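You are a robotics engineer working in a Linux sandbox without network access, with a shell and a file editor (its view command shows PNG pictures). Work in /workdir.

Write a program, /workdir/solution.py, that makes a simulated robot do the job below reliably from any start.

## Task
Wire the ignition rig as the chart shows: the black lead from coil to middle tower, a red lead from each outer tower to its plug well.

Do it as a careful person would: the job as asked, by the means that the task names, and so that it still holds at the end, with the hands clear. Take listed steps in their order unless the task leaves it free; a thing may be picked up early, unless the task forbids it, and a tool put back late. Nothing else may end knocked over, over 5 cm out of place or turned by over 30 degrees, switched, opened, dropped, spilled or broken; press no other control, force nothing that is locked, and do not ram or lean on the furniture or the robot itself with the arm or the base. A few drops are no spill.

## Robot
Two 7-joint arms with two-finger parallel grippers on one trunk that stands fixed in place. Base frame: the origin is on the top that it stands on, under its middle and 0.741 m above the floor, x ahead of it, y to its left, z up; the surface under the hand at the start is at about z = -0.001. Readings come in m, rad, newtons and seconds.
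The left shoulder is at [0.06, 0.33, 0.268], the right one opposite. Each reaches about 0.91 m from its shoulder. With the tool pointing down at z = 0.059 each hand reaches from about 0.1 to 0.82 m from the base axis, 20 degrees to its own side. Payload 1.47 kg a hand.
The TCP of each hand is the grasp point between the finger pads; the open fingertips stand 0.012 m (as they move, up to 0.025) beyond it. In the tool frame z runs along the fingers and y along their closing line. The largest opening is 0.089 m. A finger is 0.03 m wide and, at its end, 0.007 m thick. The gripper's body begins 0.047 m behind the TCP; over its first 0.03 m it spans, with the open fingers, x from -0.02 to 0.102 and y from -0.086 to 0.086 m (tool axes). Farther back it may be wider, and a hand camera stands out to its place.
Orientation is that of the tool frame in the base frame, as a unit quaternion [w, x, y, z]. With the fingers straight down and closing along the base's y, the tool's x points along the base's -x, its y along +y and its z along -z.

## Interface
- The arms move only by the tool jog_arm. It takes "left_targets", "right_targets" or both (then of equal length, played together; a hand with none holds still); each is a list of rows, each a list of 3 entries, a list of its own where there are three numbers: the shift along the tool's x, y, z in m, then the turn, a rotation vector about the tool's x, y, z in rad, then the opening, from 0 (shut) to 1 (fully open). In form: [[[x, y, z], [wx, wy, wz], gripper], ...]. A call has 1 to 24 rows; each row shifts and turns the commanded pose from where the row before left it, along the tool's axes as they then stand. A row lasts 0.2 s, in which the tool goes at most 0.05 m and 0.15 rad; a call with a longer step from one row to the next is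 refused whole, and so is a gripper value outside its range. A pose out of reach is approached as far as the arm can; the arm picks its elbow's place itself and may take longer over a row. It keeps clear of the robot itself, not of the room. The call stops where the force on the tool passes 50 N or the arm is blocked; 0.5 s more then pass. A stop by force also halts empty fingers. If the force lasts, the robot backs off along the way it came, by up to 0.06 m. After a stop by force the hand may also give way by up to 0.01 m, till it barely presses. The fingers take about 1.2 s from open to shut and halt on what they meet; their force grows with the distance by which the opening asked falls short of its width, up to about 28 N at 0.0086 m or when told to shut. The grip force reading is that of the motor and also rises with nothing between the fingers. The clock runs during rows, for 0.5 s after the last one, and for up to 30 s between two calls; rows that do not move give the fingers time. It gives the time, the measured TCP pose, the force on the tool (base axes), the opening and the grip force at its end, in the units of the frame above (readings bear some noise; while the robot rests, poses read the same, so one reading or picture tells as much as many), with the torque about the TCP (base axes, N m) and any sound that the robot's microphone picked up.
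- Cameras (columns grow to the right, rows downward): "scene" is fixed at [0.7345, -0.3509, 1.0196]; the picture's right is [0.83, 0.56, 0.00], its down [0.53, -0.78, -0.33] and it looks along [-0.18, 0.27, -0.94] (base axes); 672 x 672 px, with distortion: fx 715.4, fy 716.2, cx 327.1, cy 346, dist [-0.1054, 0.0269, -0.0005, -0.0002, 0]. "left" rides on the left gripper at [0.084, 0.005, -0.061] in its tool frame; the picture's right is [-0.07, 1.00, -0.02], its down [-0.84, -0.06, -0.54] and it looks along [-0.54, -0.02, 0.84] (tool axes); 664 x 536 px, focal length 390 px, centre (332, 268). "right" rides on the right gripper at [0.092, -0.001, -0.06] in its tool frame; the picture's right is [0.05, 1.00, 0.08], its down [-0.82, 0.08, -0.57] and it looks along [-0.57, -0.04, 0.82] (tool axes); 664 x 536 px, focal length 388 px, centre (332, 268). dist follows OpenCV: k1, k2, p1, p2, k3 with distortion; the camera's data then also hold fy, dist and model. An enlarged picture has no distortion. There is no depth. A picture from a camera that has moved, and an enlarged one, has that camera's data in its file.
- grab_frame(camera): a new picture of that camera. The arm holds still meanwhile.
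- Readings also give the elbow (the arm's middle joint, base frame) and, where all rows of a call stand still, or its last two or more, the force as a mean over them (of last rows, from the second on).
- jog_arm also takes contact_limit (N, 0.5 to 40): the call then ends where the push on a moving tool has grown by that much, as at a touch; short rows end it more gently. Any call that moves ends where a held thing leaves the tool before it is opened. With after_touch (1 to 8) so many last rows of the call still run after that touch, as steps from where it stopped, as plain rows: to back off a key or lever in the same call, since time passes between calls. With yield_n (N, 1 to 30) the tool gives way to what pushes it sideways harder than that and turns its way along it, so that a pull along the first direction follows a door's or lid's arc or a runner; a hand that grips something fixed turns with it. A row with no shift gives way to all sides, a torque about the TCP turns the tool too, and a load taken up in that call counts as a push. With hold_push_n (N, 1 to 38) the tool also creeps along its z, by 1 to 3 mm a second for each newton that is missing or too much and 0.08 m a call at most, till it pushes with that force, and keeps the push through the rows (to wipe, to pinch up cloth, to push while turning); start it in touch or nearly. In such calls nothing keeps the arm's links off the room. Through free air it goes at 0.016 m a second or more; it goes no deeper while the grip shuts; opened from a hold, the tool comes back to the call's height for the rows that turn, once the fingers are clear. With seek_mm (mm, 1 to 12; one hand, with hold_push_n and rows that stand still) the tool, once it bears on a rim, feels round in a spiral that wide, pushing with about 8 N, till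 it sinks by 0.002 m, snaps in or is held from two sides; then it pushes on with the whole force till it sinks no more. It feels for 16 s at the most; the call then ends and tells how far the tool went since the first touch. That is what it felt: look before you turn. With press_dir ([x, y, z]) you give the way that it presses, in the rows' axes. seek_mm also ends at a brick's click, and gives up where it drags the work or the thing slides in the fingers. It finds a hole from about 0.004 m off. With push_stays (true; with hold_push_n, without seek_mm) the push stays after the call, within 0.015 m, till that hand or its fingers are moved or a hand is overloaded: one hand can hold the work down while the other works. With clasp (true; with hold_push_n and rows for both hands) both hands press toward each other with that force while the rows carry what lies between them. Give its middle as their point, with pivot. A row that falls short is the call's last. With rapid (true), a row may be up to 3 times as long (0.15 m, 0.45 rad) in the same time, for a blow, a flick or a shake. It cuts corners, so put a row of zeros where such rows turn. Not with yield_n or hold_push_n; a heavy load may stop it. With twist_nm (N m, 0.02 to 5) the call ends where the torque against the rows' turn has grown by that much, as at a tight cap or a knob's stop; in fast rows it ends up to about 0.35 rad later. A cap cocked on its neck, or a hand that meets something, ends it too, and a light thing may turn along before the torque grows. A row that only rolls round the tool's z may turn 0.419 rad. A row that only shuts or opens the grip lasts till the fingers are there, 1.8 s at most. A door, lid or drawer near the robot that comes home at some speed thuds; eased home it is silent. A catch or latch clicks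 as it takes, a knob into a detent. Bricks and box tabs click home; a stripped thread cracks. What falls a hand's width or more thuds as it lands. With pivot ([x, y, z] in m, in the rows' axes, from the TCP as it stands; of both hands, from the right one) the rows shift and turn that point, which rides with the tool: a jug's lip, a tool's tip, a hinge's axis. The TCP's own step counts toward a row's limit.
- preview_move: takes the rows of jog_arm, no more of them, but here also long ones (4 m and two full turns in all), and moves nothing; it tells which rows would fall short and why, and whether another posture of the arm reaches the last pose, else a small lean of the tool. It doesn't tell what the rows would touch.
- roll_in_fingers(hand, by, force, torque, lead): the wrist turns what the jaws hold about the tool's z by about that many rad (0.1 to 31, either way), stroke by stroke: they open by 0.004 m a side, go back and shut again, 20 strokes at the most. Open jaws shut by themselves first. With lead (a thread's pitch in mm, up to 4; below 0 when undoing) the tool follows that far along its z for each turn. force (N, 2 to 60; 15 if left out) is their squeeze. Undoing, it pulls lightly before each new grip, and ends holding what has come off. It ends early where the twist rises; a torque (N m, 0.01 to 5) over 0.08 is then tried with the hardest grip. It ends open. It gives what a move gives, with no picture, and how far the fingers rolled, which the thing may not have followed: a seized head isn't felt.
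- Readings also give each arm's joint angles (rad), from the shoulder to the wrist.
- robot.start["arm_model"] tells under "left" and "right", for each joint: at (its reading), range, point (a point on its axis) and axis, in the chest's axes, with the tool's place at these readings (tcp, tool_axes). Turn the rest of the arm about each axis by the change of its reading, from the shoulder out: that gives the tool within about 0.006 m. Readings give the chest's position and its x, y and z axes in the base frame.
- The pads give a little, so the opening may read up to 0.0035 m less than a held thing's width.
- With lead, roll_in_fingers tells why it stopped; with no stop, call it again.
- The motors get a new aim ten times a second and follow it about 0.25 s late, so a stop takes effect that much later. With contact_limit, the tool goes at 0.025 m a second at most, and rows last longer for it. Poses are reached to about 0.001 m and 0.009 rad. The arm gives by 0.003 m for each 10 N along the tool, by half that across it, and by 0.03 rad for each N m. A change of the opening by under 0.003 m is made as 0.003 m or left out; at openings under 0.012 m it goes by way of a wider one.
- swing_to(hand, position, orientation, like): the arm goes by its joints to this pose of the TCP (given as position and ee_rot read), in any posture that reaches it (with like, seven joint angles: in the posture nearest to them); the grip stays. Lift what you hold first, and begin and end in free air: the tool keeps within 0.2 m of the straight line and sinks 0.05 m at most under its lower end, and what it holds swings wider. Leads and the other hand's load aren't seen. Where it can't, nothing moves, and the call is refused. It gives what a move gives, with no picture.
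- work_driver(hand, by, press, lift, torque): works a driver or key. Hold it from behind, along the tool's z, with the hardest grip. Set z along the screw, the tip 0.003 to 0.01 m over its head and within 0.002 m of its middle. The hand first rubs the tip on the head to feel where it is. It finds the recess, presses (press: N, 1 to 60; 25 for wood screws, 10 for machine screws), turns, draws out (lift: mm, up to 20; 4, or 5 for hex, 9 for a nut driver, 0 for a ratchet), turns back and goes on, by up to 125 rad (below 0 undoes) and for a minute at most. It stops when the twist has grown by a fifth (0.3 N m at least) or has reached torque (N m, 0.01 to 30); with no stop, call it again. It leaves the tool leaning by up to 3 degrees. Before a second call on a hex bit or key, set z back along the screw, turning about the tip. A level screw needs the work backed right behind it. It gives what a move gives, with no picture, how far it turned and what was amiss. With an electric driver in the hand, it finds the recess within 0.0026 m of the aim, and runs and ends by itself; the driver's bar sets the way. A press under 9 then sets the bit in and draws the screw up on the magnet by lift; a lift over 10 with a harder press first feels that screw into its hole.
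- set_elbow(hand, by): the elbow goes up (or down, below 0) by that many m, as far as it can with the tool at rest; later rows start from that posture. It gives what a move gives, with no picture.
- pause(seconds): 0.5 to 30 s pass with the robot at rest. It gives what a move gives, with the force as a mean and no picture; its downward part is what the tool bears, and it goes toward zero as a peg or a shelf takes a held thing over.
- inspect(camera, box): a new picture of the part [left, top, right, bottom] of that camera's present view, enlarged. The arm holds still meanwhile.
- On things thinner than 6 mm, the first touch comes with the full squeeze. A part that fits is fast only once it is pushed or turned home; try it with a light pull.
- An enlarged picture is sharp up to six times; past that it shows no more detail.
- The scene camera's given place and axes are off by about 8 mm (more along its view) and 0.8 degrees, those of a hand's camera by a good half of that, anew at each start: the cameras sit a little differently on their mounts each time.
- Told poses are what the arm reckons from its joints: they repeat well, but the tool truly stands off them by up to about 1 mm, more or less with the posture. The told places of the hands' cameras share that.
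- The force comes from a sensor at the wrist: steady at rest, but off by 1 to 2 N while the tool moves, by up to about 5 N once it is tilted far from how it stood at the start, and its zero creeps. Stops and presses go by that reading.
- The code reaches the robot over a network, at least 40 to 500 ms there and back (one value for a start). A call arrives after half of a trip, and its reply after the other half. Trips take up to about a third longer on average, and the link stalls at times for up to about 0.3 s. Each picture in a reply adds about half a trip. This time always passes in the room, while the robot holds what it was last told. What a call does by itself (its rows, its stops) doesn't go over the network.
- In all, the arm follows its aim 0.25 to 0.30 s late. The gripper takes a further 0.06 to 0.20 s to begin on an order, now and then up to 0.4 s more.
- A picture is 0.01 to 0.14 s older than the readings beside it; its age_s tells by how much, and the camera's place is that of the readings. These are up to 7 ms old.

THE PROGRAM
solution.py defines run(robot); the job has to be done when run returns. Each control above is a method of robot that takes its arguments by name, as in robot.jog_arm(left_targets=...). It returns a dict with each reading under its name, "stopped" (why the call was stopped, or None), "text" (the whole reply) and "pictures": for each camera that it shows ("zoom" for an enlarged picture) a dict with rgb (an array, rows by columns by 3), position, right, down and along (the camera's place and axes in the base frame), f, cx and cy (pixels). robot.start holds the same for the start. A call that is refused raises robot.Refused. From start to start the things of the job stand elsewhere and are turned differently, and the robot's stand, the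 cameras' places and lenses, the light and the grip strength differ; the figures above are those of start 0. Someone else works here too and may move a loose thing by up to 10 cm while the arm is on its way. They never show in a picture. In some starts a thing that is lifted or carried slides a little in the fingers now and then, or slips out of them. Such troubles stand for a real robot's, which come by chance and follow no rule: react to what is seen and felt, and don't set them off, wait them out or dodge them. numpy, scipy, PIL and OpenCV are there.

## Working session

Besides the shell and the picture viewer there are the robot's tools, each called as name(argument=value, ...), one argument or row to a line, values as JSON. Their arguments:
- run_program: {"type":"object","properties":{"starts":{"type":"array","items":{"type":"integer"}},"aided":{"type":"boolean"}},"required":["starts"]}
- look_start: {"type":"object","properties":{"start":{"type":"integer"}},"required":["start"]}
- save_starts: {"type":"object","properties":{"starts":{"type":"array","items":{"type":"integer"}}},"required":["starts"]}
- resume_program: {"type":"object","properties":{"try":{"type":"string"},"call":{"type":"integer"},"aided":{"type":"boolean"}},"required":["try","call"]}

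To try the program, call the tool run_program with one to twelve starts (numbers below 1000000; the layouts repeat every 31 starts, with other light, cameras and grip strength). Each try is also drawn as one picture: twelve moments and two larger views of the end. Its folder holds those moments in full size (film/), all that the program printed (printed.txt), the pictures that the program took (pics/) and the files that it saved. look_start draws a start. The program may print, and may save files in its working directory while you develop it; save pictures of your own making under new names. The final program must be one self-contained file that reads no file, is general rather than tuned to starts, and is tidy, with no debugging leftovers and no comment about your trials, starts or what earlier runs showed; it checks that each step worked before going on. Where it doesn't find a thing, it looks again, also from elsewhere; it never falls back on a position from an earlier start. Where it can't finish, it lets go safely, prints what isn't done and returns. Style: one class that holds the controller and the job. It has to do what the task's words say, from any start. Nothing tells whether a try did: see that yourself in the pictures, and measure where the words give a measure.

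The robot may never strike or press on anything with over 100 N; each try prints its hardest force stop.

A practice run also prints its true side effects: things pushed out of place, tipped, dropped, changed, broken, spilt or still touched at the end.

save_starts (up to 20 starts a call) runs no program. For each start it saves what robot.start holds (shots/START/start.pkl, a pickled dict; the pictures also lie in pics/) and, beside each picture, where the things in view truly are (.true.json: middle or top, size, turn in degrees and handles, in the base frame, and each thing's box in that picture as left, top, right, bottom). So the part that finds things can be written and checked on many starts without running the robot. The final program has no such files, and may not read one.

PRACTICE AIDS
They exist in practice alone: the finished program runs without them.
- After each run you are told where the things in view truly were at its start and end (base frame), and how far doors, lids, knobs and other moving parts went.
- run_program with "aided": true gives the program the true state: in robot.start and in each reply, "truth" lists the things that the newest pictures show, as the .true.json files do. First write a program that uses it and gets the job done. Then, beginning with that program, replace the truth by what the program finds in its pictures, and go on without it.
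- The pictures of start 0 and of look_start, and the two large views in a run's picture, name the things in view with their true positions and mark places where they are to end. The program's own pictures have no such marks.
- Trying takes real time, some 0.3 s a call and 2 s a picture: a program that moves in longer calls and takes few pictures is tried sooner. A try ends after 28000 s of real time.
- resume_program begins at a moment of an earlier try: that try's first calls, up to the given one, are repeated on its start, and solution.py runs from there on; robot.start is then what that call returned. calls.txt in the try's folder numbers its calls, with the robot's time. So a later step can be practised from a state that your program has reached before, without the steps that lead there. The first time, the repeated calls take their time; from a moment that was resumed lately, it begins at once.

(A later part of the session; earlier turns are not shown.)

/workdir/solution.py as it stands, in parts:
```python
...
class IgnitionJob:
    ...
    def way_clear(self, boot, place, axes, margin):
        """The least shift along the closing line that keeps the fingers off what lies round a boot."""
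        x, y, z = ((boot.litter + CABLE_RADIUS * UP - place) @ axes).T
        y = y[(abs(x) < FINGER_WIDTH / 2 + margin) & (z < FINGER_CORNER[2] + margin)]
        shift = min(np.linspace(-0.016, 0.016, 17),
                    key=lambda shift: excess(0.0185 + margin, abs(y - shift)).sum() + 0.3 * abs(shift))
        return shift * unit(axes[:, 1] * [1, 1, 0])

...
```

```bash
cd /workdir; sed -n 1100,1472p solution.py
```

```text
        axes = turn(np.multiply.outer(np.pi / 2 - lean, [0, 1, 0]))
        toward, pin = axes[..., 0], axes[..., 2]
        beside_tower = excess(FINGER_WIDTH * np.sin(lean), depth + 0.007)
        ahead = np.maximum(ahead, 0.003 - beside_tower / np.tan(lean))
        face = (toward * (toward @ FINGER_CORNER + depth)[..., None]
                + pin * (pin @ abs(FINGER_CORNER) + ahead)[..., None])
        x, _, z = np.moveaxis(face - np.multiply.outer(np.linspace(0, BARREL_LENGTH), pin), -1, 0)
        between_pads = np.mean((abs(x) < abs(FINGER_CORNER[0])) & (z < FINGER_CORNER[2]), axis=0)
        return Record(face=face, axes=axes, cost=6 * (1 - between_pads) ** 2 + 500 * excess(0.007, depth))

    @staticmethod
    def tool_pose(grip, face, axes):
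        """The tool's pose that gives a held boot this face and these axes."""
        tool = axes @ np.swapaxes(grip.axes, -1, -2)
        return face - (tool @ grip.face[..., None])[..., 0], tool

    @staticmethod
    def upright(side):
        """The axes of a boot that is held pin down with the hand at this bearing from it."""
        return turn(np.multiply.outer(side, UP)) @ np.diag([1.0, -1.0, -1.0])

    def shoulder(self):
        return self.forward(self.reading("joint angles")[None])[2][0, 1]

    def pose_cost(self, place, axes, own=None):
        """The cost of a pose at a boot, with the way in along the fingers and the arm's reach."""
        x, y, z = np.einsum("...i,...ij->j...", self.shoulder() - place, axes)
        to_wrist = np.hypot(np.hypot(x, y) - 0.076, z + 0.247)
        return (self.hand_crowding(place, axes, own) + 40 * excess(abs(to_wrist - 0.41), 0.18)
                + self.hand_crowding(place - 0.5 * STAND_OFF * axes[..., 2], axes, own) / 2
                + self.hand_crowding(place - STAND_OFF * axes[..., 2], axes, own) / 2)

    def side_cost(self, side):
        """Once a red lead stands, the hand keeps to the side of the rig on which the leads lie."""
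        return 20.0 * ("red" in self.plugged.values()) * ((level(side) @ self.rig_axes)[..., 1] < 0.35)

    def brushing(self, boot, points, radii):
        """The cost of balls that come near a tied boot's cable, or near the boots that lie round it."""
        clouds = [(self.arches[boot.tied][5:], 120), (boot.others, 250)] if boot.tied else []
        return sum(weight * excess(0.015, self.cloud_distance(cloud, points, 0.09) - radii).max(-1)
                   for cloud, weight in clouds)

    def take_cost(self, boot, place, axes):
        return self.pose_cost(place, axes) + sum(
            self.brushing(boot, *self.hand_balls(place - back * axes[..., 2], axes))
            for back in np.linspace(0, STAND_OFF, 3))

    def crossing_cost(self, lead, faces):
        """A red boot may cross the rig only where it passes neither through nor round the black loop."""
        x, y, _ = np.moveaxis(self.to_rig(np.linspace(faces[:, :-1], faces[:, 1:], 4)), -1, 0)
        inside = np.minimum(excess(x, SOCKETS["A"][0]), excess(0.02, abs(y)))
        return 1500 * inside.max((0, 2)) * (lead.colour == "red")

    def cable_cost(self, lead, end, faces, swing, side):
        """What carries do to a lead: a cost, and where its other end is at each step."""
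        spans = CABLE_LENGTH[lead.colour] + 2 * BOOT_LENGTH - 0.12 * swing
        if lead.tied:
            gaps = faces - end[:, None]
            cost = (100 * excess(length(gaps), spans - 0.05) + 10 * excess(0.1, length(gaps[..., :2]))).sum(1)
            return cost, faces - gaps
        ends = []
        for face, span, swung in zip(faces.transpose(1, 0, 2), spans.T, swing.T):
            gap = (face - end) * [1, 1, 0]
            most = np.sqrt(np.maximum(span ** 2 - (face - end)[:, 2] ** 2, 0.1 ** 2))
            kept = np.clip(length(gap), np.minimum(0.17 + 0.45 * excess(0.7, swung), most), most)
            end = end + gap - unit(gap) * kept[:, None]
            ends.append(end)
        cost = 15 * excess(length(gap), 0.24) + 30 * excess(faces[..., 2].max(1), 0.17)
        # The short lead's end leaves the board, and may go round with the hand.
        for landing in [end, faces[:, -1] - 0.2 * level(side)][:2 if lead.colour == "black" else 1]:
            x, y, _ = self.to_rig(landing).T
            cost += (25 * excess(0.15, y) + 15 * excess(abs(x), 0.18)
                     + 15 * excess(abs(length((landing - self.shoulder())[:, :2]) - 0.53), 0.13))
        return cost, np.stack(ends, 1)

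    def drafts(self, choices, count):
        """Random plans, each a row of numbers, round the grips that suit both ends of the carry."""
        rolls = np.radians(np.r_[np.arange(-180, 180, 15), -6, 6])
        sides = np.radians(np.arange(0, 360, 15)) + bearing(self.rig_axes[:, 0])
        grips = self.grip(*GRIPS.T[..., None])
        put = {name: self.pose_cost(*self.tool_pose(grips, self.socket(name), self.upright(sides)), boot.tied)
               for boot, name in choices}
        costs = []
        for boot, name in choices:
            held = turn(turn_between(-UP, boot.axis)) @ self.upright(bearing(boot.axis) + rolls)
            take = self.take_cost(boot, *self.tool_pose(grips, boot.face, held)) + grips.cost
            costs.append(take[:, :, None] + put[name][:, None] + self.side_cost(sides) - boot.urgency)
        odds = np.exp((np.min(costs) - np.ravel(costs)) / 1.5)
        drafts = []
        for drawn in self.random.choice(len(odds), count, p=odds / odds.sum()):
            which, grip, roll, side = np.unravel_index(drawn, np.shape(costs))
            boot, goal = choices[which][0], self.socket(choices[which][1])
            haul, rise = self.random.uniform([-0.14, 0.045], [0.0 if boot.tied else 0.16, 0.1])
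            first = boot.face + haul * unit(boot.face - boot.other_end) + self.random.normal(0, 0.02, 3)
            ways = np.array([first, (first + goal) / 2 + self.random.normal(0, 0.06, 3)])
            ways[:, 2] = max(goal[2] + rise, boot.face[2] + 0.025)
            turned = np.sort(self.random.uniform(0, [1.5, 1.2], (2, 2)), axis=0)
            drafts.append([which, *GRIPS[grip], rolls[roll], sides[side], rise,
                           *np.hstack([ways, turned]).flat, *self.random.uniform(SEED_LOW, SEED_HIGH)])
        return np.array(drafts)

    def unfold(self, choices, drafts, refused):
        """The poses and postures that drafts stand for, and their costs."""
        drafts = np.clip(drafts, DRAFT[:, 0], DRAFT[:, 1])
        lead, (roll, side, rise) = choices[0][0], drafts[:, 4:7].T
        which = drafts[:, 0].astype(int)
        face, axis, end, goal = np.stack([(boot.face, boot.axis, boot.other_end, self.socket(name))
                                          for boot, name in choices], 1)[:, which]
        keys = np.zeros((len(drafts), 7, 5))
        keys[:, :2, :3] = np.stack([face, face + 0.025 * UP], 1)
        keys[:, 2:4], keys[:, 4:, 3:] = drafts[:, 7:17].reshape(-1, 2, 5), 1
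        keys[:, 4, :3] = goal + 0.04 * level(side) + np.outer(rise, UP)
        keys[:, 5:, :3] = np.stack([goal + HOVER * UP, goal], 1)
        faces, (swing, share) = ROUTE_STEPS @ keys[..., :3], (ROUTE_STEPS @ keys[..., 3:]).transpose(2, 0, 1)
        cost, ends = self.cable_cost(lead, end, faces, swing, side)
        cost -= np.array([boot.urgency for boot, _ in choices])[which]
        cable = np.unwrap(bearing(ends - faces))

        # The hand spins about the boot the way that never takes it across the boot's own cable.
        first = (bearing(axis) + roll - cable[:, 0]) % (2 * np.pi)
        swept = cable - cable[:, :1]
        spin = share * ((side - cable[:, -1]) % (2 * np.pi) - first + swept[:, -1])[:, None]
        cost += 5 * excess(abs(first[:, None] + spin - swept - np.pi).max(1), 1.6) ** 2
        cost += 0.08 * (spin - 2 * swept)[:, -1] ** 2
        held = (turn(spin[..., None] * UP) @ turn((1 - swing[..., None]) * turn_between(-UP, axis)[:, None])
                @ self.upright(bearing(axis) + roll)[:, None])
        grip = self.grip(*drafts[:, 1:4].T[..., None])
        places, axes = self.tool_pose(grip, faces, held)
        body = faces[:, 3:-3, None] + held[:, 3:-3, None, :, 2] * np.linspace(0.008, -0.1, 7)[:, None]
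        strides = length(np.diff([faces, places - 0.2 * axes[..., 2], places + 0.1 * axes[..., 0]], axis=2))
        cost += (grip.cost[:, 0] + self.side_cost(side) + (strides + 100 * excess(strides, 0.065)).sum((0, 2))
                 + self.take_cost(lead, places[:, 0], axes[:, 0]) + self.crossing_cost(lead, faces)
                 + self.pose_cost(places[:, -1] - 0.002 * UP, axes[:, -1], lead.tied)
                 + self.hand_crowding(places[:, 2:-3], axes[:, 2:-3], lead.tied, 0.015).max(1)
                 + self.hand_crowding(places[:, -3:-1], axes[:, -3:-1], lead.tied).max(1)
                 + self.crowding(body, BARREL_RADIUS, 0.015, lead.tied).max(1))

        ready, miss = self.solve(drafts[:, 17:], places[:, 0] - STAND_OFF * axes[:, 0, :, 2], axes[:, 0], 16)
        drafts[:, 17:] = ready
        postures, misses = self.track(ready, places, axes)
        flat = postures.reshape(-1, 7)
        toil = self.strain(flat) + self.crowding(*self.arm_balls(flat), 0.04, lead.tied)
        toil = toil.reshape(misses.shape)
        cost += (toil.max(1) + toil[:, -1] + 6 * excess(abs(np.diff(postures, axis=1)).max((1, 2)), 0.45)
                 + 3 * self.brushing(lead, *self.arm_balls(postures[:, 0]))
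                 + 300 * np.sqrt(excess(np.maximum(miss, misses.max(1)), 0.001)))
        for other in refused:
            cost += 10 * (abs(postures - other.postures).max((1, 2)) < 0.7)
        return Record(draft=drafts, cost=cost, places=places, axes=axes, ready=ready, postures=postures,
                      side=side, landing=ends[:, -1])

    def plan(self, choices, refused=()):
        """The best way to do one of the (boot, socket) choices, unlike those that the arm refused.

        The best of many random drafts are varied, and fewer of them kept from round to round."""
        plans = self.unfold(choices, self.drafts(choices, 1000), refused)
        drafts, costs = plans.draft, plans.cost
        for kept in (80, 80, 60, 40, 40, 24, 24, 12, 12, 12, 6, 6, 6, 3, 3, 3):
            drafts = drafts[np.argsort(costs)[:kept], None]
            shape = (kept, 240 // kept, len(DRAFT))
            change = DRAFT[:, 2] * self.random.normal(size=shape) * (self.random.random(shape) < 0.25)
            change[:, 0] = 0
            plans = self.unfold(choices, (drafts + change).reshape(240, -1), refused)
            best = plans.cost.reshape(kept, -1).argmin(1) + shape[1] * np.arange(kept)
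            drafts, costs = plans.draft[best], plans.cost[best]
        plan = Record(**{key: value[plans.cost.argmin()] for key, value in vars(plans).items()})
        plan.boot, plan.socket = choices[int(plan.draft[0])]
        plan.grip = self.grip(*plan.draft[1:4])
        return plan

    # ---------------------------------------------------------------- handling a boot

    def holds_boot(self):
        return 0.0135 < self.reading("grip_width") < 0.0195 and self.opening[self.hand] == SHUT

    def reach_for(self, choices):
        """Go to the start of a good plan that the arm agrees to follow; give that plan, or None."""
        plans, refused = [], []
        for bearable in (10, 12, 16, 22, 30):
            plans = sorted(plans + [self.plan(choices, refused)], key=lambda plan: plan.cost)
            if plans[0].cost < bearable:
                plan = plans.pop(0)
                if self.travel(plan.ready) and self.can_follow([*zip(plan.places, plan.axes)]):
                    return plan
                refused.append(plan)
        return None

    def face_boot(self, choices):
        """Bring the hand before a boot that a close look bears out; give the plan and that boot."""
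        for slack in (0.005, 0.007, 0.010):
            plan = choices and self.reach_for(choices)
            if not plan:
                break
            boot = self.confirm(plan.boot)
            if boot and length([boot.face - plan.boot.face, (boot.axis - plan.boot.axis) / 40]).max() < slack:
                return plan, boot
            self.let_go()
            choices = boot and [(boot, plan.socket)]
        return None, None

    def way_clear(self, boot, place, axes, margin):
        """The least shift along the closing line that keeps the fingers off what lies round a boot."""
        x, y, z = ((boot.litter + CABLE_RADIUS * UP - place) @ axes).T
        y = y[(abs(x) < FINGER_WIDTH / 2 + margin) & (z < FINGER_CORNER[2] + margin)]
        shift = min(np.linspace(-0.016, 0.016, 17),
                    key=lambda shift: excess(0.0185 + margin, abs(y - shift)).sum() + 0.3 * abs(shift))
        return shift * unit(axes[:, 1] * [1, 1, 0])

    def feel_along(self, points, axes):
        """Go slowly through the points, stopping at a touch; tell whether the last one was reached."""
        self.follow([(point, axes) for point in np.repeat(points, 2, axis=0)], pace=0.005, contact_limit=6)
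        return length(self.pose()[0] - points[-1]) < 0.0025

    def straddle(self, place, axes):
        """Bring the open fingers to a pose. If they land on something, a level run-up pushes it off."""
        between = unit(np.cross(axes[:, 1], UP))
        for run_up in (0, 0.04, -0.05, 0.08):
            start = place - run_up * np.sign(between @ axes[:, 2]) * between
            if not run_up or self.clearance(*self.hand_balls(start, axes))[0].min() > 0.001:
                self.follow([(point - 0.02 * axes[:, 2], axes) for point in (place, start)], pace=0.015)
                if self.feel_along([start, place], axes):
                    return True
                self.opening[self.hand] = OPEN
        return False

    def pick(self, plan, boot):
        """Grip the boot. One that lies too close to something is first pinched and drawn clear."""
        held = turn(turn_between(plan.boot.axis, boot.axis)) @ plan.axes[0] @ plan.grip.axes
        place, axes = self.tool_pose(plan.grip, boot.face, held)
        too_low = excess(0.009, self.height(place + axes @ FINGER_CORNER))
        over = place + too_low * axes[:, 2] / min(axes[2, 2], -0.4)
        self.opening[self.hand] = NARROW if too_low else WIDE
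        if not self.straddle(over, axes):
            return False
        for margin in (0.004, 0.008, 0.012):
            shift = self.way_clear(boot, place, axes, margin)
            if too_low and length(shift) > 0.001:
                self.set_grip(SHUT)
                self.feel_along([over + 1.4 * shift + 0.002 * UP, over + shift], axes)
                self.set_grip(NARROW)
            if not too_low or self.feel_along([place + shift], axes):
                self.set_grip(SHUT)
                return self.holds_boot()
            self.set_grip(WIDE)
            self.set_grip(OPEN)
        return False

    def carry(self, plan):
        poses = [*zip(plan.places, plan.axes)]
        return all(self.follow(part, pace=0.025) and self.holds_boot()
                   for part in (poses[1:6], poses[6:-1]))

    def press(self, grip, goal):
        """Push the held boot down step by step, giving way sideways, and take the load off again.

        Tell whether it clicked, and how high over the socket its face came to stand."""
        (start, axes), rest = self.pose(), self.reading("contact_force")
        shift, aim = (ON_RIM - 0.0015 - (start + axes @ grip.face - goal)[2]) * UP, start
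        for _ in range(24):
            reply = self.jog([(axes.T @ shift / 2, np.zeros(3))] * 2 + [STILL])
            aim = aim + shift
            place, load = self.pose()[0], self.reading("contact_force") - rest
            height = (place + axes @ grip.face - goal)[2]
            clicked = "snap" in str(reply.get("heard"))
            spare = (RIM_PUSH if height > ON_RIM else FULL_PUSH) - load[2]
            if clicked or reply["stopped"] or spare < 0 or height < -0.006:
                break
            shift = np.clip(np.r_[load[:2], -spare - 3] / STIFFNESS, [-0.002, -0.002, -0.004], 0.002)
        if not reply["stopped"]:
            self.jog([(axes.T @ (place - aim) / 3, np.zeros(3))] * 3 + [STILL])
        return clicked, height

    def plug(self, plan):
        """Set the pin in its socket, feeling round for the hole if need be, and press it home."""
        goal, upright = self.socket(plan.socket), self.upright(plan.side)
        misses = jams = 0
        while misses < len(PROBES) and jams < 3 and self.holds_boot():
            grip = self.gauge(plan.grip, plan.boot.colour)
            radius, way = PROBES[misses]
            place, axes = self.tool_pose(grip, goal + radius * level(plan.side + way), upright)
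            room = self.clearance(*self.hand_balls(place, axes))[0].min()
            slid_back = (plan.grip.face - grip.face) @ grip.axes[:, 2]
            if grip.body < 0.35 or grip.pin < 0.2 or room < -0.004 or slid_back > 0.007:
                break
            self.follow([(place + rise * UP, axes) for rise in (HOVER - 0.003, PIN_LENGTH + 0.003)], 0.008)
            clicked, height = self.press(grip, goal)
            if clicked:
                return True
            place, axes = self.pose()
            self.follow([(place + (HOVER - height) * UP, axes)], pace=0.005)
            misses += height > ON_RIM
            jams += not ON_RIM < height < PIN_LENGTH + 0.003
        return False

    def put_back(self, plan):
        """Go back along the carry from wherever it ended, and lay the boot down if it is held."""
        reached = length(plan.places[:-1] - self.pose()[0]).argmin()
        poses = [*zip(plan.places, plan.axes)][reached:0:-1]
        if poses and self.opening[self.hand] == SHUT and self.reading("grip_width") > 0.003:
            self.follow(poses + [(plan.places[0] + 0.008 * UP, plan.axes[0])], pace=0.025)
        self.let_go()

    def let_go(self, aside=0.0):
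        """Open the fingers and draw the hand back along them, then aside from the rig's length."""
        self.set_grip(OPEN)
        place, axes = self.pose()
        back = 0.005 * UP - STAND_OFF * axes[:, 2]
        aside = aside * np.sign(self.to_rig(place + 3 * back)[1]) * self.rig_axes[:, 1]
        self.follow([(place + back, axes), (place + 1.7 * back + aside, axes)], pace=0.018)

    # ---------------------------------------------------------------- the job

    def plug_one_end(self, colour, *ends):
        """Make one attempt at the next end of a lead; tell whether it clicked."""
        tied = next((name for name in ends if name in self.plugged), None)
        names = [name for name in ends if name != tied][:2 if colour == "black" else 1]
        boots = self.seek_ends(colour, tied)
        plan, boot = self.face_boot([*itertools.product(boots, names)])
        if not plan:
            return False
        if not (self.pick(plan, boot) and self.carry(plan) and self.plug(plan)):
            self.put_back(plan)
            return False
        self.let_go(aside=0.06)
        self.plugged[plan.socket] = colour
        other = self.seated(tied) if tied else Record(face=plan.landing, axis=-UP)
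        self.arches[tied or plan.socket] = self.arch(self.seated(plan.socket), other)
        return True

    def open_leads(self):
        return [lead for lead in self.wiring if not set(lead[1:]) <= set(self.plugged)]

    def wire(self):
        failures = 0
        for _ in range(40):
            self.take_stock()
            if not self.open_leads():
                return
            failures = 0 if self.plug_one_end(*self.open_leads()[0]) else failures + 1
            if failures == 7:
                break
        raise RuntimeError("too many attempts failed")

    def wire_with_chart_aside(self):
        """A chart that stands over the leads is moved away for the work, and then put back."""
        home = self.stand
        try:
            self.stand_chart(self.from_rig(CHART_ASIDE), bearing(self.rig_axes[:, 0]))
            self.find_rig()
            self.wire()
        finally:
            self.stand_chart(*home)

    def work(self):
        """Do the job, or as much of it as can be done, and end with the hands clear."""
        try:
            self.find_rig()
            if self.to_rig(self.chart)[:, 1].min() < BOARD[1, 1]:
                self.wire_with_chart_aside()
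            else:
                self.wire()
            print("Wired:", ", ".join(f"{first} to {second}" for _, first, second in self.wiring))
        except (RuntimeError, self.robot.Refused) as trouble:
            leads = ["the {} lead from {} to {}".format(*lead) for lead in self.open_leads()]
            rest = "putting the chart back" if self.wiring else "the wiring"
            print(f"Not done: {', '.join(leads) or rest} ({trouble}).")
            if self.opening[self.hand] == SHUT:
                self.let_go()
        self.park()


def run(robot):
    IgnitionJob(robot).work()
```

```bash
cd /workdir; f=$(grep -l "def way_clear" src/*.py); python - "$f" <<'E'
import sys
p=sys.argv[1]; s=open(p).read()
s=s.replace("    def way_clear(self, boot, place, axes, margin):","    @staticmethod\n    def way_clear(boot, place, axes, margin):")
open(p,'w').write(s)
E
cat src/*.py > solution.py; python -c "import solution; print('ok')"; rm -rf view/src_029; cp -r src view/src_029; md5sum solution.py
```

```text
ok
5addc30c972fb4d13e9b2ae495aa7bf7  solution.py
```

run_program(
  starts=[300,301,302,304,305,306,307,308,309,310,311,312],
)

```text
start 300: the program ran to its end; ended at 898 s after 454 calls; force stops 0; side effects: none; picture: runs/029_start300/film.png
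truly, at the start (base frame, m): coil lead middle [0.529, 0.211, 0.004]; black lead boot middle [0.689, 0.218, 0.008], turned -85.0 degrees; black lead boot middle [0.369, 0.203, 0.008], turned 89.0 degrees; red plug lead middle [0.615, 0.188, 0.004]; red lead boot middle [0.855, 0.199, 0.008], turned 87.0 degrees; red lead boot middle [0.375, 0.177, 0.008], turned 84.0 degrees; red plug lead middle [0.447, 0.153, 0.004]; red lead boot middle [0.686, 0.164, 0.008], turned 69.0 degrees; red lead boot middle [0.207, 0.142, 0.008], turned -71.0 degrees; red plug lead middle [0.617, 0.134, 0.004]; red lead boot middle [0.857, 0.145, 0.008], turned 87.0 degrees; red lead boot middle [0.378, 0.123, 0.008], turned 84.0 degrees; red plug lead middle [0.449, 0.099, 0.004]; red lead boot middle [0.689, 0.11, 0.008], turned 69.0 degrees; red lead boot middle [0.209, 0.088, 0.008], turned -71.0 degrees; ignition rig middle [0.524, 0.307, 0.055], turned -177.0 degrees
truly, at the end (base frame, m): coil lead middle [0.386, 0.299, 0.209]; black lead boot middle [0.44, 0.303, 0.124], turned -99.0 degrees; black lead boot middle [0.329, 0.297, 0.118], turned -148.0 degrees; red plug lead middle [0.492, 0.293, 0.222]; red lead boot middle [0.534, 0.307, 0.075], turned 133.0 degrees; red lead boot middle [0.416, 0.277, 0.114], turned -110.0 degrees; red plug lead middle [0.593, 0.325, 0.209]; red lead boot middle [0.463, 0.328, 0.114], turned 107.0 degrees; red lead boot middle [0.714, 0.315, 0.076], turned -115.0 degrees; red plug lead middle [0.545, 0.306, 0.221]; red lead boot middle [0.595, 0.31, 0.076], turned 130.0 degrees; red lead boot middle [0.465, 0.28, 0.113], turned -110.0 degrees; red plug lead middle [0.542, 0.326, 0.211]; red lead boot middle [0.415, 0.326, 0.114],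 turned -126.0 degrees; red lead boot middle [0.654, 0.313, 0.075], turned 73.0 degrees; ignition chart middle [0.55, -0.25, 0.124], turned -177.0 degrees
Wired: coil to middle, D to 2, 1 to A, B to 3, C to 4

start 301: the program ran to its end; ended at 596 s after 373 calls; force stops 0; side effects: none; picture: runs/029_start301/film.png
truly, at the start (base frame, m): coil lead middle [0.548, 0.236, 0.007]; black lead boot middle [0.707, 0.248, 0.011], turned -83.0 degrees; black lead boot middle [0.388, 0.224, 0.011], turned 91.0 degrees; red plug lead middle [0.634, 0.215, 0.006]; red lead boot middle [0.874, 0.233, 0.011], turned 88.0 degrees; red lead boot middle [0.395, 0.198, 0.011], turned 83.0 degrees; red plug lead middle [0.467, 0.176, 0.006]; red lead boot middle [0.706, 0.193, 0.011], turned 75.0 degrees; red lead boot middle [0.227, 0.158, 0.011], turned -69.0 degrees; red plug lead middle [0.638, 0.161, 0.006]; red lead boot middle [0.878, 0.179, 0.011], turned 88.0 degrees; red lead boot middle [0.399, 0.144, 0.011], turned 83.0 degrees; red plug lead middle [0.471, 0.122, 0.006]; red lead boot middle [0.71, 0.14, 0.011], turned 75.0 degrees; red lead boot middle [0.231, 0.104, 0.011], turned -69.0 degrees; ignition chart middle [0.562, -0.233, 0.126], turned -175.0 degrees
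truly, at the end (base frame, m): coil lead middle [0.404, 0.321, 0.212]; black lead boot middle [0.456, 0.326, 0.126], turned -99.0 degrees; black lead boot middle [0.346, 0.317, 0.12], turned -157.0 degrees; red plug lead middle [0.553, 0.349, 0.215]; red lead boot middle [0.43, 0.348, 0.116], turned -106.0 degrees; red lead boot middle [0.67, 0.341, 0.078], turned -25.0 degrees; red plug lead middle [0.499, 0.316, 0.226]; red lead boot middle [0.551, 0.332, 0.078], turned 122.0 degrees; red lead boot middle [0.433, 0.3, 0.116], turned -125.0 degrees; red plug lead middle [0.61, 0.347, 0.212]; red lead boot middle [0.73, 0.346, 0.078], turned 90.0 degrees; red lead boot middle [0.478, 0.351, 0.116], turned 20.0 degrees; red plug lead middle [0.552, 0.326, 0.225]; red lead boot middle [0.611, 0.337, 0.078], turned 123.0 degrees; red lead boot middle [0.481, 0.303, 0.116], turned -129.0 degrees
Wired: coil to middle, D to 2, 1 to A, B to 3, C to 4

start 302: the program ran to its end; ended at 787 s after 458 calls; force stops 0; side effects: none; picture: runs/029_start302/film.png
truly, at the start (base frame, m): coil lead middle [0.551, 0.127, 0.012]; black lead boot middle [0.709, 0.107, 0.016], turned -94.0 degrees; black lead boot middle [0.392, 0.145, 0.016], turned 80.0 degrees; red plug lead middle [0.632, 0.089, 0.011]; red lead boot middle [0.87, 0.061, 0.016], turned 77.0 degrees; red lead boot middle [0.393, 0.118, 0.016], turned 72.0 degrees; red plug lead middle [0.46, 0.083, 0.011]; red lead boot middle [0.698, 0.054, 0.016], turned 64.0 degrees; red lead boot middle [0.221, 0.111, 0.016], turned -80.0 degrees; red plug lead middle [0.625, 0.036, 0.011]; red lead boot middle [0.864, 0.007, 0.016], turned 77.0 degrees; red lead boot middle [0.387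, 0.064, 0.016], turned 72.0 degrees; red plug lead middle [0.453, 0.029, 0.011]; red lead boot middle [0.692, 0.001, 0.016], turned 64.0 degrees; red lead boot middle [0.215, 0.057, 0.016], turned -80.0 degrees; ignition chart middle [0.518, -0.333, 0.131], turned 173.0 degrees
truly, at the end (base frame, m): coil lead middle [0.422, 0.237, 0.217]; black lead boot middle [0.368, 0.245, 0.125], turned -70.0 degrees; black lead boot middle [0.478, 0.231, 0.131], turned -45.0 degrees; red plug lead middle [0.529, 0.21, 0.229]; red lead boot middle [0.572, 0.22, 0.083], turned 112.0 degrees; red lead boot middle [0.451, 0.211, 0.121], turned -113.0 degrees; red plug lead middle [0.632, 0.226, 0.217]; red lead boot middle [0.751, 0.199, 0.083], turned 63.0 degrees; red lead boot middle [0.505, 0.252, 0.121], turned 13.0 degrees; red plug lead middle [0.582, 0.211, 0.229]; red lead boot middle [0.632, 0.213, 0.083], turned 108.0 degrees; red lead boot middle [0.499, 0.205, 0.121], turned -136.0 degrees; red plug lead middle [0.582, 0.236, 0.22]; red lead boot middle [0.457, 0.259, 0.121], turned -87.0 degrees; red lead boot middle [0.691, 0.206, 0.084], turned -13.0 degrees; ignition chart middle [0.518, -0.333, 0.131], turned 173.0 degrees
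Wired: coil to middle, D to 2, 1 to A, B to 3, C to 4

start 304: the program ran to its end; ended at 648 s after 379 calls; force stops 0; side effects: none; picture: runs/029_start304/film.png
truly, at the start (base frame, m): coil lead middle [0.566, 0.187, 0.012]; black lead boot middle [0.726, 0.178, 0.016], turned -91.0 degrees; black lead boot middle [0.406, 0.194, 0.016], turned 84.0 degrees; red plug lead middle [0.65, 0.155, 0.012]; red lead boot middle [0.89, 0.143, 0.016], turned 81.0 degrees; red lead boot middle [0.41, 0.167, 0.016], turned 76.0 degrees; red plug lead middle [0.479, 0.137, 0.012]; red lead boot middle [0.718, 0.125, 0.016], turned 68.0 degrees; red lead boot middle [0.239, 0.148, 0.016], turned -76.0 degrees; red plug lead middle [0.647, 0.101, 0.012]; red lead boot middle [0.887, 0.089, 0.016], turned 81.0 degrees; red lead boot middle [0.407, 0.113, 0.016], turned 76.0 degrees; red plug lead middle [0.476, 0.083, 0.012]; red lead boot middle [0.716, 0.071, 0.016], turned 68.0 degrees; red lead boot middle [0.236, 0.094, 0.016], turned -76.0 degrees; ignition rig middle [0.571, 0.282, 0.063], turned 177.0 degrees
truly, at the end (base frame, m): coil lead middle [0.436, 0.287, 0.218]; black lead boot middle [0.376, 0.291, 0.125], turned -2.0 degrees; black lead boot middle [0.486, 0.287, 0.131], turned 108.0 degrees; red plug lead middle [0.538, 0.266, 0.229]; red lead boot middle [0.581, 0.282, 0.083], turned 120.0 degrees; red lead boot middle [0.461, 0.264, 0.122], turned -131.0 degrees; red plug lead middle [0.642, 0.294, 0.217]; red lead boot middle [0.761, 0.273, 0.084], turned 67.0 degrees; red lead boot middle [0.512, 0.309, 0.121], turned 56.0 degrees; red plug lead middle [0.592, 0.273, 0.229]; red lead boot middle [0.641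, 0.279, 0.083], turned 142.0 degrees; red lead boot middle [0.509, 0.261, 0.121], turned -134.0 degrees; red plug lead middle [0.591, 0.301, 0.219]; red lead boot middle [0.464, 0.312, 0.121], turned -115.0 degrees; red lead boot middle [0.701, 0.276, 0.084], turned -109.0 degrees
Wired: coil to middle, D to 2, 1 to A, B to 3, C to 4

start 305: the program ran to its end; ended at 902 s after 498 calls; force stops 0; side effects: none; picture: runs/029_start305/film.png
truly, at the start (base frame, m): coil lead middle [0.532, -0.189, 0.008]; black lead boot middle [0.372, -0.196, 0.012], turned 96.0 degrees; black lead boot middle [0.692, -0.181, 0.012], turned -91.0 degrees; red plug lead middle [0.446, -0.166, 0.008]; red lead boot middle [0.206, -0.176, 0.012], turned -105.0 degrees; red lead boot middle [0.686, -0.158, 0.012], turned 96.0 degrees; red plug lead middle [0.614, -0.131, 0.008]; red lead boot middle [0.374, -0.142, 0.012], turned -96.0 degrees; red lead boot middle [0.854, -0.12, 0.012], turned 113.0 degrees; red plug lead middle [0.443, -0.116, 0.008]; red lead boot middle [0.203, -0.124, 0.012], turned 93.0 degrees; red lead boot middle [0.683, -0.118, 0.012], turned -96.0 degrees; red plug lead middle [0.612, -0.081, 0.008]; red lead boot middle [0.372, -0.083, 0.013], turned -119.0 degrees; red lead boot middle [0.851, -0.063, 0.012], turned 96.0 degrees; ignition chart middle [0.534, -0.017, 0.139], turned -87.0 degrees
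truly, at the end (base frame, m): coil lead middle [0.676, -0.276, 0.213]; black lead boot middle [0.732, -0.275, 0.121], turned -138.0 degrees; black lead boot middle [0.621, -0.281, 0.128], turned -108.0 degrees; red plug lead middle [0.516, -0.301, 0.215]; red lead boot middle [0.646, -0.304, 0.117], turned 82.0 degrees; red lead boot middle [0.407, -0.29, 0.079], turned 58.0 degrees; red plug lead middle [0.532, -0.273, 0.219]; red lead boot middle [0.596, -0.258, 0.118], turned -37.0 degrees; red lead boot middle [0.467, -0.288, 0.08], turned 26.0 degrees; red plug lead middle [0.567, -0.263, 0.224]; red lead boot middle [0.526, -0.285, 0.079], turned -109.0 degrees; red lead boot middle [0.645, -0.256, 0.117], turned 76.0 degrees; red plug lead middle [0.471, -0.296, 0.214]; red lead boot middle [0.347, -0.293, 0.079], turned -52.0 degrees; red lead boot middle [0.599, -0.306, 0.117], turned 82.0 degrees
Wired: coil to middle, D to 2, 1 to A, B to 3, C to 4

start 306: the program ran to its end; ended at 683 s after 419 calls; force stops 0; side effects: none; picture: runs/029_start306/film.png
truly, at the start (base frame, m): coil lead middle [0.533, -0.159, 0.006]; black lead boot middle [0.374, -0.175, 0.009], turned 98.0 degrees; black lead boot middle [0.692, -0.141, 0.009], turned -87.0 degrees; red plug lead middle [0.446, -0.14, 0.005]; red lead boot middle [0.207, -0.166, 0.009], turned -90.0 degrees; red lead boot middle [0.684, -0.115, 0.009], turned -95.0 degrees; red plug lead middle [0.612, -0.095, 0.005]; red lead boot middle [0.373, -0.121, 0.009], turned -103.0 degrees; red lead boot middle [0.851, -0.069, 0.009], turned 113.0 degrees; red plug lead middle [0.44, -0.087, 0.005]; red lead boot middle [0.201, -0.112, 0.009], turned -90.0 degrees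; red lead boot middle [0.679, -0.061, 0.009], turned -95.0 degrees; red plug lead middle [0.606, -0.042, 0.005]; red lead boot middle [0.367, -0.067, 0.009], turned -103.0 degrees; red lead boot middle [0.845, -0.016, 0.009], turned 113.0 degrees; ignition rig middle [0.543, -0.253, 0.057], turned 6.0 degrees
truly, at the end (base frame, m): coil lead middle [0.683, -0.237, 0.211]; black lead boot middle [0.738, -0.232, 0.119], turned -133.0 degrees; black lead boot middle [0.628, -0.245, 0.125], turned -108.0 degrees; red plug lead middle [0.556, -0.3, 0.179]; red lead boot middle [0.601, -0.223, 0.115], turned -31.0 degrees; red lead boot middle [0.474, -0.261, 0.077], turned -100.0 degrees; red plug lead middle [0.614, -0.24, 0.166]; red lead boot middle [0.533, -0.254, 0.078], turned 11.0 degrees; red lead boot middle [0.65, -0.218, 0.115], turned 92.0 degrees; red plug lead middle [0.485, -0.269, 0.21]; red lead boot middle [0.356, -0.274, 0.077], turned -69.0 degrees; red lead boot middle [0.607, -0.27, 0.115], turned 138.0 degrees; red plug lead middle [0.532, -0.271, 0.213]; red lead boot middle [0.655, -0.266, 0.115], turned 75.0 degrees; red lead boot middle [0.415, -0.267, 0.077], turned 135.0 degrees; ignition chart middle [0.447, 0.307, 0.125], turned 1.0 degrees
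Wired: coil to middle, D to 2, 1 to A, B to 3, C to 4

start 307: the program ran to its end; ended at 734 s after 388 calls; force stops 0; side effects: none; picture: runs/029_start307/film.png
truly, at the start (base frame, m): coil lead middle [0.548, -0.143, 0.006]; black lead boot middle [0.388, -0.154, 0.01], turned 96.0 degrees; black lead boot middle [0.707, -0.132, 0.01], turned -89.0 degrees; red plug lead middle [0.461, -0.122, 0.006]; red lead boot middle [0.7, -0.105, 0.01], turned -97.0 degrees; red plug lead middle [0.629, -0.083, 0.006]; red lead boot middle [0.389, -0.099, 0.01], turned -105.0 degrees; red lead boot middle [0.868, -0.067, 0.01], turned 111.0 degrees; red plug lead middle [0.457, -0.068, 0.006]; red lead boot middle [0.218, -0.084, 0.01], turned -92.0 degrees; red lead boot middle [0.697, -0.051, 0.01], turned -97.0 degrees; red plug lead middle [0.625, -0.029, 0.006]; red lead boot middle [0.386, -0.046, 0.01], turned -105.0 degrees; red lead boot middle [0.865, -0.013, 0.01], turned 111.0 degrees; ignition rig middle [0.554, -0.238, 0.057], turned 4.0 degrees; ignition board middle [0.549, -0.167, -0.003], turned 4.0 degrees
truly, at the end (base frame, m): coil lead middle [0.692, -0.227, 0.212]; black lead boot middle [0.749, -0.225, 0.119], turned -150.0 degrees; black lead boot middle [0.639, -0.233, 0.125], turned -99.0 degrees; red plug lead middle [0.559, -0.225, 0.205]; red lead boot middle [0.662, -0.207, 0.115], turned -64.0 degrees; red lead boot middle [0.544, -0.239, 0.077], turned -175.0 degrees; red plug lead middle [0.538, -0.241, 0.213]; red lead boot middle [0.665, -0.255, 0.115], turned 49.0 degrees; red lead boot middle [0.425, -0.247, 0.078], turned -178.0 degrees; red plug lead middle [0.577, -0.226, 0.21]; red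 lead boot middle [0.614, -0.211, 0.115], turned -22.0 degrees; red lead boot middle [0.485, -0.244, 0.077], turned 103.0 degrees; red plug lead middle [0.489, -0.24, 0.211]; red lead boot middle [0.365, -0.251, 0.079], turned -39.0 degrees; red lead boot middle [0.617, -0.258, 0.115], turned 90.0 degrees; ignition chart middle [0.494, 0.324, 0.126], turned 4.0 degrees
Wired: coil to middle, D to 2, 1 to A, B to 3, C to 4

start 308: the program ran to its end; ended at 710 s after 395 calls; force stops 0; side effects: none; picture: runs/029_start308/film.png
truly, at the start (base frame, m): coil lead middle [0.52, 0.158, 0.01]; black lead boot middle [0.68, 0.152, 0.014], turned -90.0 degrees; black lead boot middle [0.36, 0.162, 0.014], turned 85.0 degrees; red plug lead middle [0.604, 0.127, 0.01]; red lead boot middle [0.844, 0.12, 0.014], turned 82.0 degrees; red lead boot middle [0.364, 0.135, 0.014], turned 77.0 degrees; red plug lead middle [0.433, 0.106, 0.01]; red lead boot middle [0.673, 0.098, 0.014], turned 69.0 degrees; red lead boot middle [0.193, 0.114, 0.014], turned -75.0 degrees; red plug lead middle [0.602, 0.074, 0.01]; red lead boot middle [0.842, 0.066, 0.014], turned 82.0 degrees; red lead boot middle [0.362, 0.081, 0.014], turned 77.0 degrees; red plug lead middle [0.431, 0.052, 0.01]; red lead boot middle [0.671, 0.044, 0.014], turned 69.0 degrees; red lead boot middle [0.191, 0.06, 0.014], turned -75.0 degrees; ignition rig middle [0.523, 0.253, 0.061], turned 178.0 degrees
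truly, at the end (base frame, m): coil lead middle [0.386, 0.256, 0.215]; black lead boot middle [0.439, 0.256, 0.129], turned -103.0 degrees; black lead boot middle [0.328, 0.259, 0.123], turned -171.0 degrees; red plug lead middle [0.491, 0.238, 0.227]; red lead boot middle [0.533, 0.252, 0.081], turned 112.0 degrees; red lead boot middle [0.413, 0.233, 0.119], turned -110.0 degrees; red plug lead middle [0.543, 0.269, 0.216]; red lead boot middle [0.415, 0.281, 0.119], turned -61.0 degrees; red lead boot middle [0.653, 0.249, 0.081], turned 170.0 degrees; red plug lead middle [0.544, 0.244, 0.227]; red lead boot middle [0.594, 0.251, 0.081], turned 130.0 degrees; red lead boot middle [0.461, 0.231, 0.119], turned -123.0 degrees; red plug lead middle [0.593, 0.264, 0.215]; red lead boot middle [0.713, 0.247, 0.081], turned 80.0 degrees; red lead boot middle [0.463, 0.279, 0.119], turned 60.0 degrees; ignition chart middle [0.488, -0.311, 0.13], turned 178.0 degrees
Wired: coil to middle, D to 2, 1 to A, B to 3, C to 4

start 309: the program ran to its end; ended at 1175 s after 644 calls; force stops 0; side effects: none; picture: runs/029_start309/film.png
truly, at the start (base frame, m): coil lead middle [0.549, -0.172, 0.005]; black lead boot middle [0.389, -0.172, 0.009], turned 93.0 degrees; black lead boot middle [0.709, -0.17, 0.009], turned -93.0 degrees; red plug lead middle [0.464, -0.145, 0.005]; red lead boot middle [0.223, -0.146, 0.009], turned -96.0 degrees; red lead boot middle [0.704, -0.143, 0.009], turned -101.0 degrees; red plug lead middle [0.633, -0.117, 0.005]; red lead boot middle [0.393, -0.118, 0.009], turned -109.0 degrees; red lead boot middle [0.873, -0.115, 0.009], turned 107.0 degrees; red plug lead middle [0.463, -0.091, 0.005]; red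 lead boot middle [0.223, -0.092, 0.009], turned -96.0 degrees; red lead boot middle [0.703, -0.089, 0.009], turned -101.0 degrees; red plug lead middle [0.633, -0.063, 0.005]; red lead boot middle [0.393, -0.064, 0.009], turned -109.0 degrees; red lead boot middle [0.873, -0.061, 0.009], turned 107.0 degrees; ignition rig middle [0.549, -0.267, 0.057], turned 0.0 degrees
truly, at the end (base frame, m): coil lead middle [0.65, -0.384, 0.161]; black lead boot middle [0.712, -0.36, 0.119], turned 176.0 degrees; black lead boot middle [0.607, -0.33, 0.125], turned -116.0 degrees; red plug lead middle [0.579, -0.307, 0.165]; red lead boot middle [0.59, -0.301, 0.115], turned -47.0 degrees; red lead boot middle [0.458, -0.287, 0.078], turned 71.0 degrees; red plug lead middle [0.458, -0.299, 0.211]; red lead boot middle [0.342, -0.253, 0.077], turned -76.0 degrees; red lead boot middle [0.577, -0.346, 0.115], turned 85.0 degrees; red plug lead middle [0.506, -0.314, 0.214]; red lead boot middle [0.4, -0.27, 0.077], turned -33.0 degrees; red lead boot middle [0.623, -0.359, 0.115], turned -85.0 degrees; red plug lead middle [0.595, -0.27, 0.204]; red lead boot middle [0.636, -0.313, 0.115], turned -56.0 degrees; red lead boot middle [0.515, -0.303, 0.077], turned 81.0 degrees; ignition chart middle [0.542, 0.294, 0.125], turned 1.0 degrees
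Wired: coil to middle, D to 2, 1 to A, B to 3, C to 4

start 310: the program ran to its end; ended at 876 s after 408 calls; force stops 0; side effects: none; picture: runs/029_start310/film.png
truly, at the start (base frame, m): coil lead middle [0.555, -0.12, 0.011]; black lead boot middle [0.396, -0.136, 0.015], turned 98.0 degrees; black lead boot middle [0.714, -0.102, 0.015], turned -87.0 degrees; red plug lead middle [0.468, -0.101, 0.011]; red lead boot middle [0.229, -0.127, 0.015], turned -90.0 degrees; red lead boot middle [0.706, -0.076, 0.015], turned -95.0 degrees; red plug lead middle [0.634, -0.056, 0.011]; red lead boot middle [0.395, -0.082, 0.015], turned -103.0 degrees; red lead boot middle [0.872, -0.031, 0.015], turned 113.0 degrees; red plug lead middle [0.462, -0.048, 0.011]; red lead boot middle [0.223, -0.073, 0.015], turned -90.0 degrees; red lead boot middle [0.7, -0.022, 0.015], turned -95.0 degrees; red plug lead middle [0.628, -0.003, 0.011]; red lead boot middle [0.389, -0.028, 0.015], turned -103.0 degrees; red lead boot middle [0.866, 0.023, 0.015], turned 113.0 degrees; ignition chart middle [0.469, 0.346, 0.131], turned 6.0 degrees
truly, at the end (base frame, m): coil lead middle [0.706, -0.195, 0.216]; black lead boot middle [0.76, -0.193, 0.125], turned -123.0 degrees; black lead boot middle [0.65, -0.206, 0.131], turned -103.0 degrees; red plug lead middle [0.548, -0.229, 0.219]; red lead boot middle [0.676, -0.227, 0.122], turned 72.0 degrees; red lead boot middle [0.436, -0.228, 0.083], turned 46.0 degrees; red plug lead middle [0.6, -0.199, 0.202]; red lead boot middle [0.623, -0.185, 0.121], turned -27.0 degrees; red lead boot middle [0.497, -0.222, 0.083], turned -98.0 degrees; red plug lead middle [0.494, -0.23, 0.217];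 red lead boot middle [0.377, -0.235, 0.084], turned -56.0 degrees; red lead boot middle [0.628, -0.232, 0.121], turned 164.0 degrees; red plug lead middle [0.6, -0.172, 0.217]; red lead boot middle [0.671, -0.179, 0.121], turned -60.0 degrees; red lead boot middle [0.556, -0.216, 0.083], turned 50.0 degrees; ignition chart middle [0.469, 0.346, 0.131], turned 6.0 degrees
Wired: coil to middle, D to 2, 1 to A, B to 3, C to 4

start 311: the program ran to its end; ended at 655 s after 397 calls; force stops 0; side effects: none; picture: runs/029_start311/film.png
truly, at the start (base frame, m): coil lead middle [0.531, -0.166, 0.005]; black lead boot middle [0.371, -0.178, 0.009], turned 97.0 degrees; black lead boot middle [0.69, -0.153, 0.009], turned -89.0 degrees; red plug lead middle [0.444, -0.145, 0.005]; red lead boot middle [0.205, -0.165, 0.009], turned -92.0 degrees; red lead boot middle [0.683, -0.126, 0.009], turned -97.0 degrees; red plug lead middle [0.611, -0.105, 0.005]; red lead boot middle [0.372, -0.124, 0.009], turned -105.0 degrees; red lead boot middle [0.851, -0.085, 0.009], turned 112.0 degrees; red plug lead middle [0.44, -0.092, 0.005]; red lead boot middle [0.2, -0.111, 0.009], turned -92.0 degrees; red lead boot middle [0.679, -0.072, 0.009], turned -97.0 degrees; red plug lead middle [0.607, -0.051, 0.005]; red lead boot middle [0.368, -0.07, 0.009], turned -105.0 degrees; red lead boot middle [0.846, -0.032, 0.009], turned 112.0 degrees; ignition rig middle [0.539, -0.261, 0.057], turned 5.0 degrees
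truly, at the end (base frame, m): coil lead middle [0.675, -0.247, 0.211]; black lead boot middle [0.734, -0.245, 0.119], turned 173.0 degrees; black lead boot middle [0.623, -0.254, 0.125], turned -100.0 degrees; red plug lead middle [0.469, -0.276, 0.21]; red lead boot middle [0.35, -0.276, 0.077], turned -72.0 degrees; red lead boot middle [0.601, -0.28, 0.115], turned 147.0 degrees; red plug lead middle [0.573, -0.23, 0.221]; red lead boot middle [0.529, -0.262, 0.077], turned -94.0 degrees; red lead boot middle [0.646, -0.228, 0.115], turned 80.0 degrees; red plug lead middle [0.564, -0.221, 0.193]; red lead boot middle [0.597, -0.233, 0.115], turned -19.0 degrees; red lead boot middle [0.47, -0.267, 0.077], turned 58.0 degrees; red plug lead middle [0.52, -0.275, 0.213]; red lead boot middle [0.409, -0.271, 0.077], turned 20.0 degrees; red lead boot middle [0.649, -0.276, 0.115], turned -88.0 degrees; ignition chart middle [0.536, 0.299, 0.125], turned 1.0 degrees
Wired: coil to middle, D to 2, 1 to A, B to 3, C to 4

start 312: the program ran to its end; ended at 777 s after 410 calls; force stops 0; side effects: none; picture: runs/029_start312/film.png
truly, at the start (base frame, m): coil lead middle [0.524, 0.115, 0.012]; black lead boot middle [0.683, 0.101, 0.016], turned -92.0 degrees; black lead boot middle [0.364, 0.128, 0.016], turned 82.0 degrees; red plug lead middle [0.606, 0.081, 0.012]; red lead boot middle [0.846, 0.061, 0.016], turned 79.0 degrees; red lead boot middle [0.367, 0.101, 0.016], turned 74.0 degrees; red plug lead middle [0.435, 0.068, 0.012]; red lead boot middle [0.674, 0.048, 0.016], turned 66.0 degrees; red lead boot middle [0.196, 0.088, 0.016], turned -78.0 degrees; red plug lead middle [0.602, 0.027, 0.012]; red lead boot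 middle [0.841, 0.007, 0.016], turned 79.0 degrees; red lead boot middle [0.363, 0.047, 0.016], turned 74.0 degrees; red plug lead middle [0.43, 0.014, 0.012]; red lead boot middle [0.67, -0.006, 0.016], turned 66.0 degrees; red lead boot middle [0.191, 0.034, 0.016], turned -78.0 degrees; ignition chart middle [0.492, -0.344, 0.132], turned 175.0 degrees
truly, at the end (base frame, m): coil lead middle [0.396, 0.22, 0.217]; black lead boot middle [0.448, 0.217, 0.132], turned -119.0 degrees; black lead boot middle [0.337, 0.226, 0.126], turned 165.0 degrees; red plug lead middle [0.499, 0.196, 0.23]; red lead boot middle [0.542, 0.209, 0.084], turned 118.0 degrees; red lead boot middle [0.421, 0.195, 0.122], turned -124.0 degrees; red plug lead middle [0.602, 0.218, 0.217]; red lead boot middle [0.721, 0.195, 0.084], turned 69.0 degrees; red lead boot middle [0.474, 0.239, 0.122], turned 47.0 degrees; red plug lead middle [0.552, 0.2, 0.23]; red lead boot middle [0.602, 0.204, 0.084], turned 124.0 degrees; red lead boot middle [0.469, 0.191, 0.122], turned -131.0 degrees; red plug lead middle [0.552, 0.225, 0.22]; red lead boot middle [0.426, 0.243, 0.122], turned -92.0 degrees; red lead boot middle [0.662, 0.2, 0.085], turned 24.0 degrees; ignition chart middle [0.492, -0.344, 0.132], turned 175.0 degrees
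Wired: coil to middle, D to 2, 1 to A, B to 3, C to 4
```

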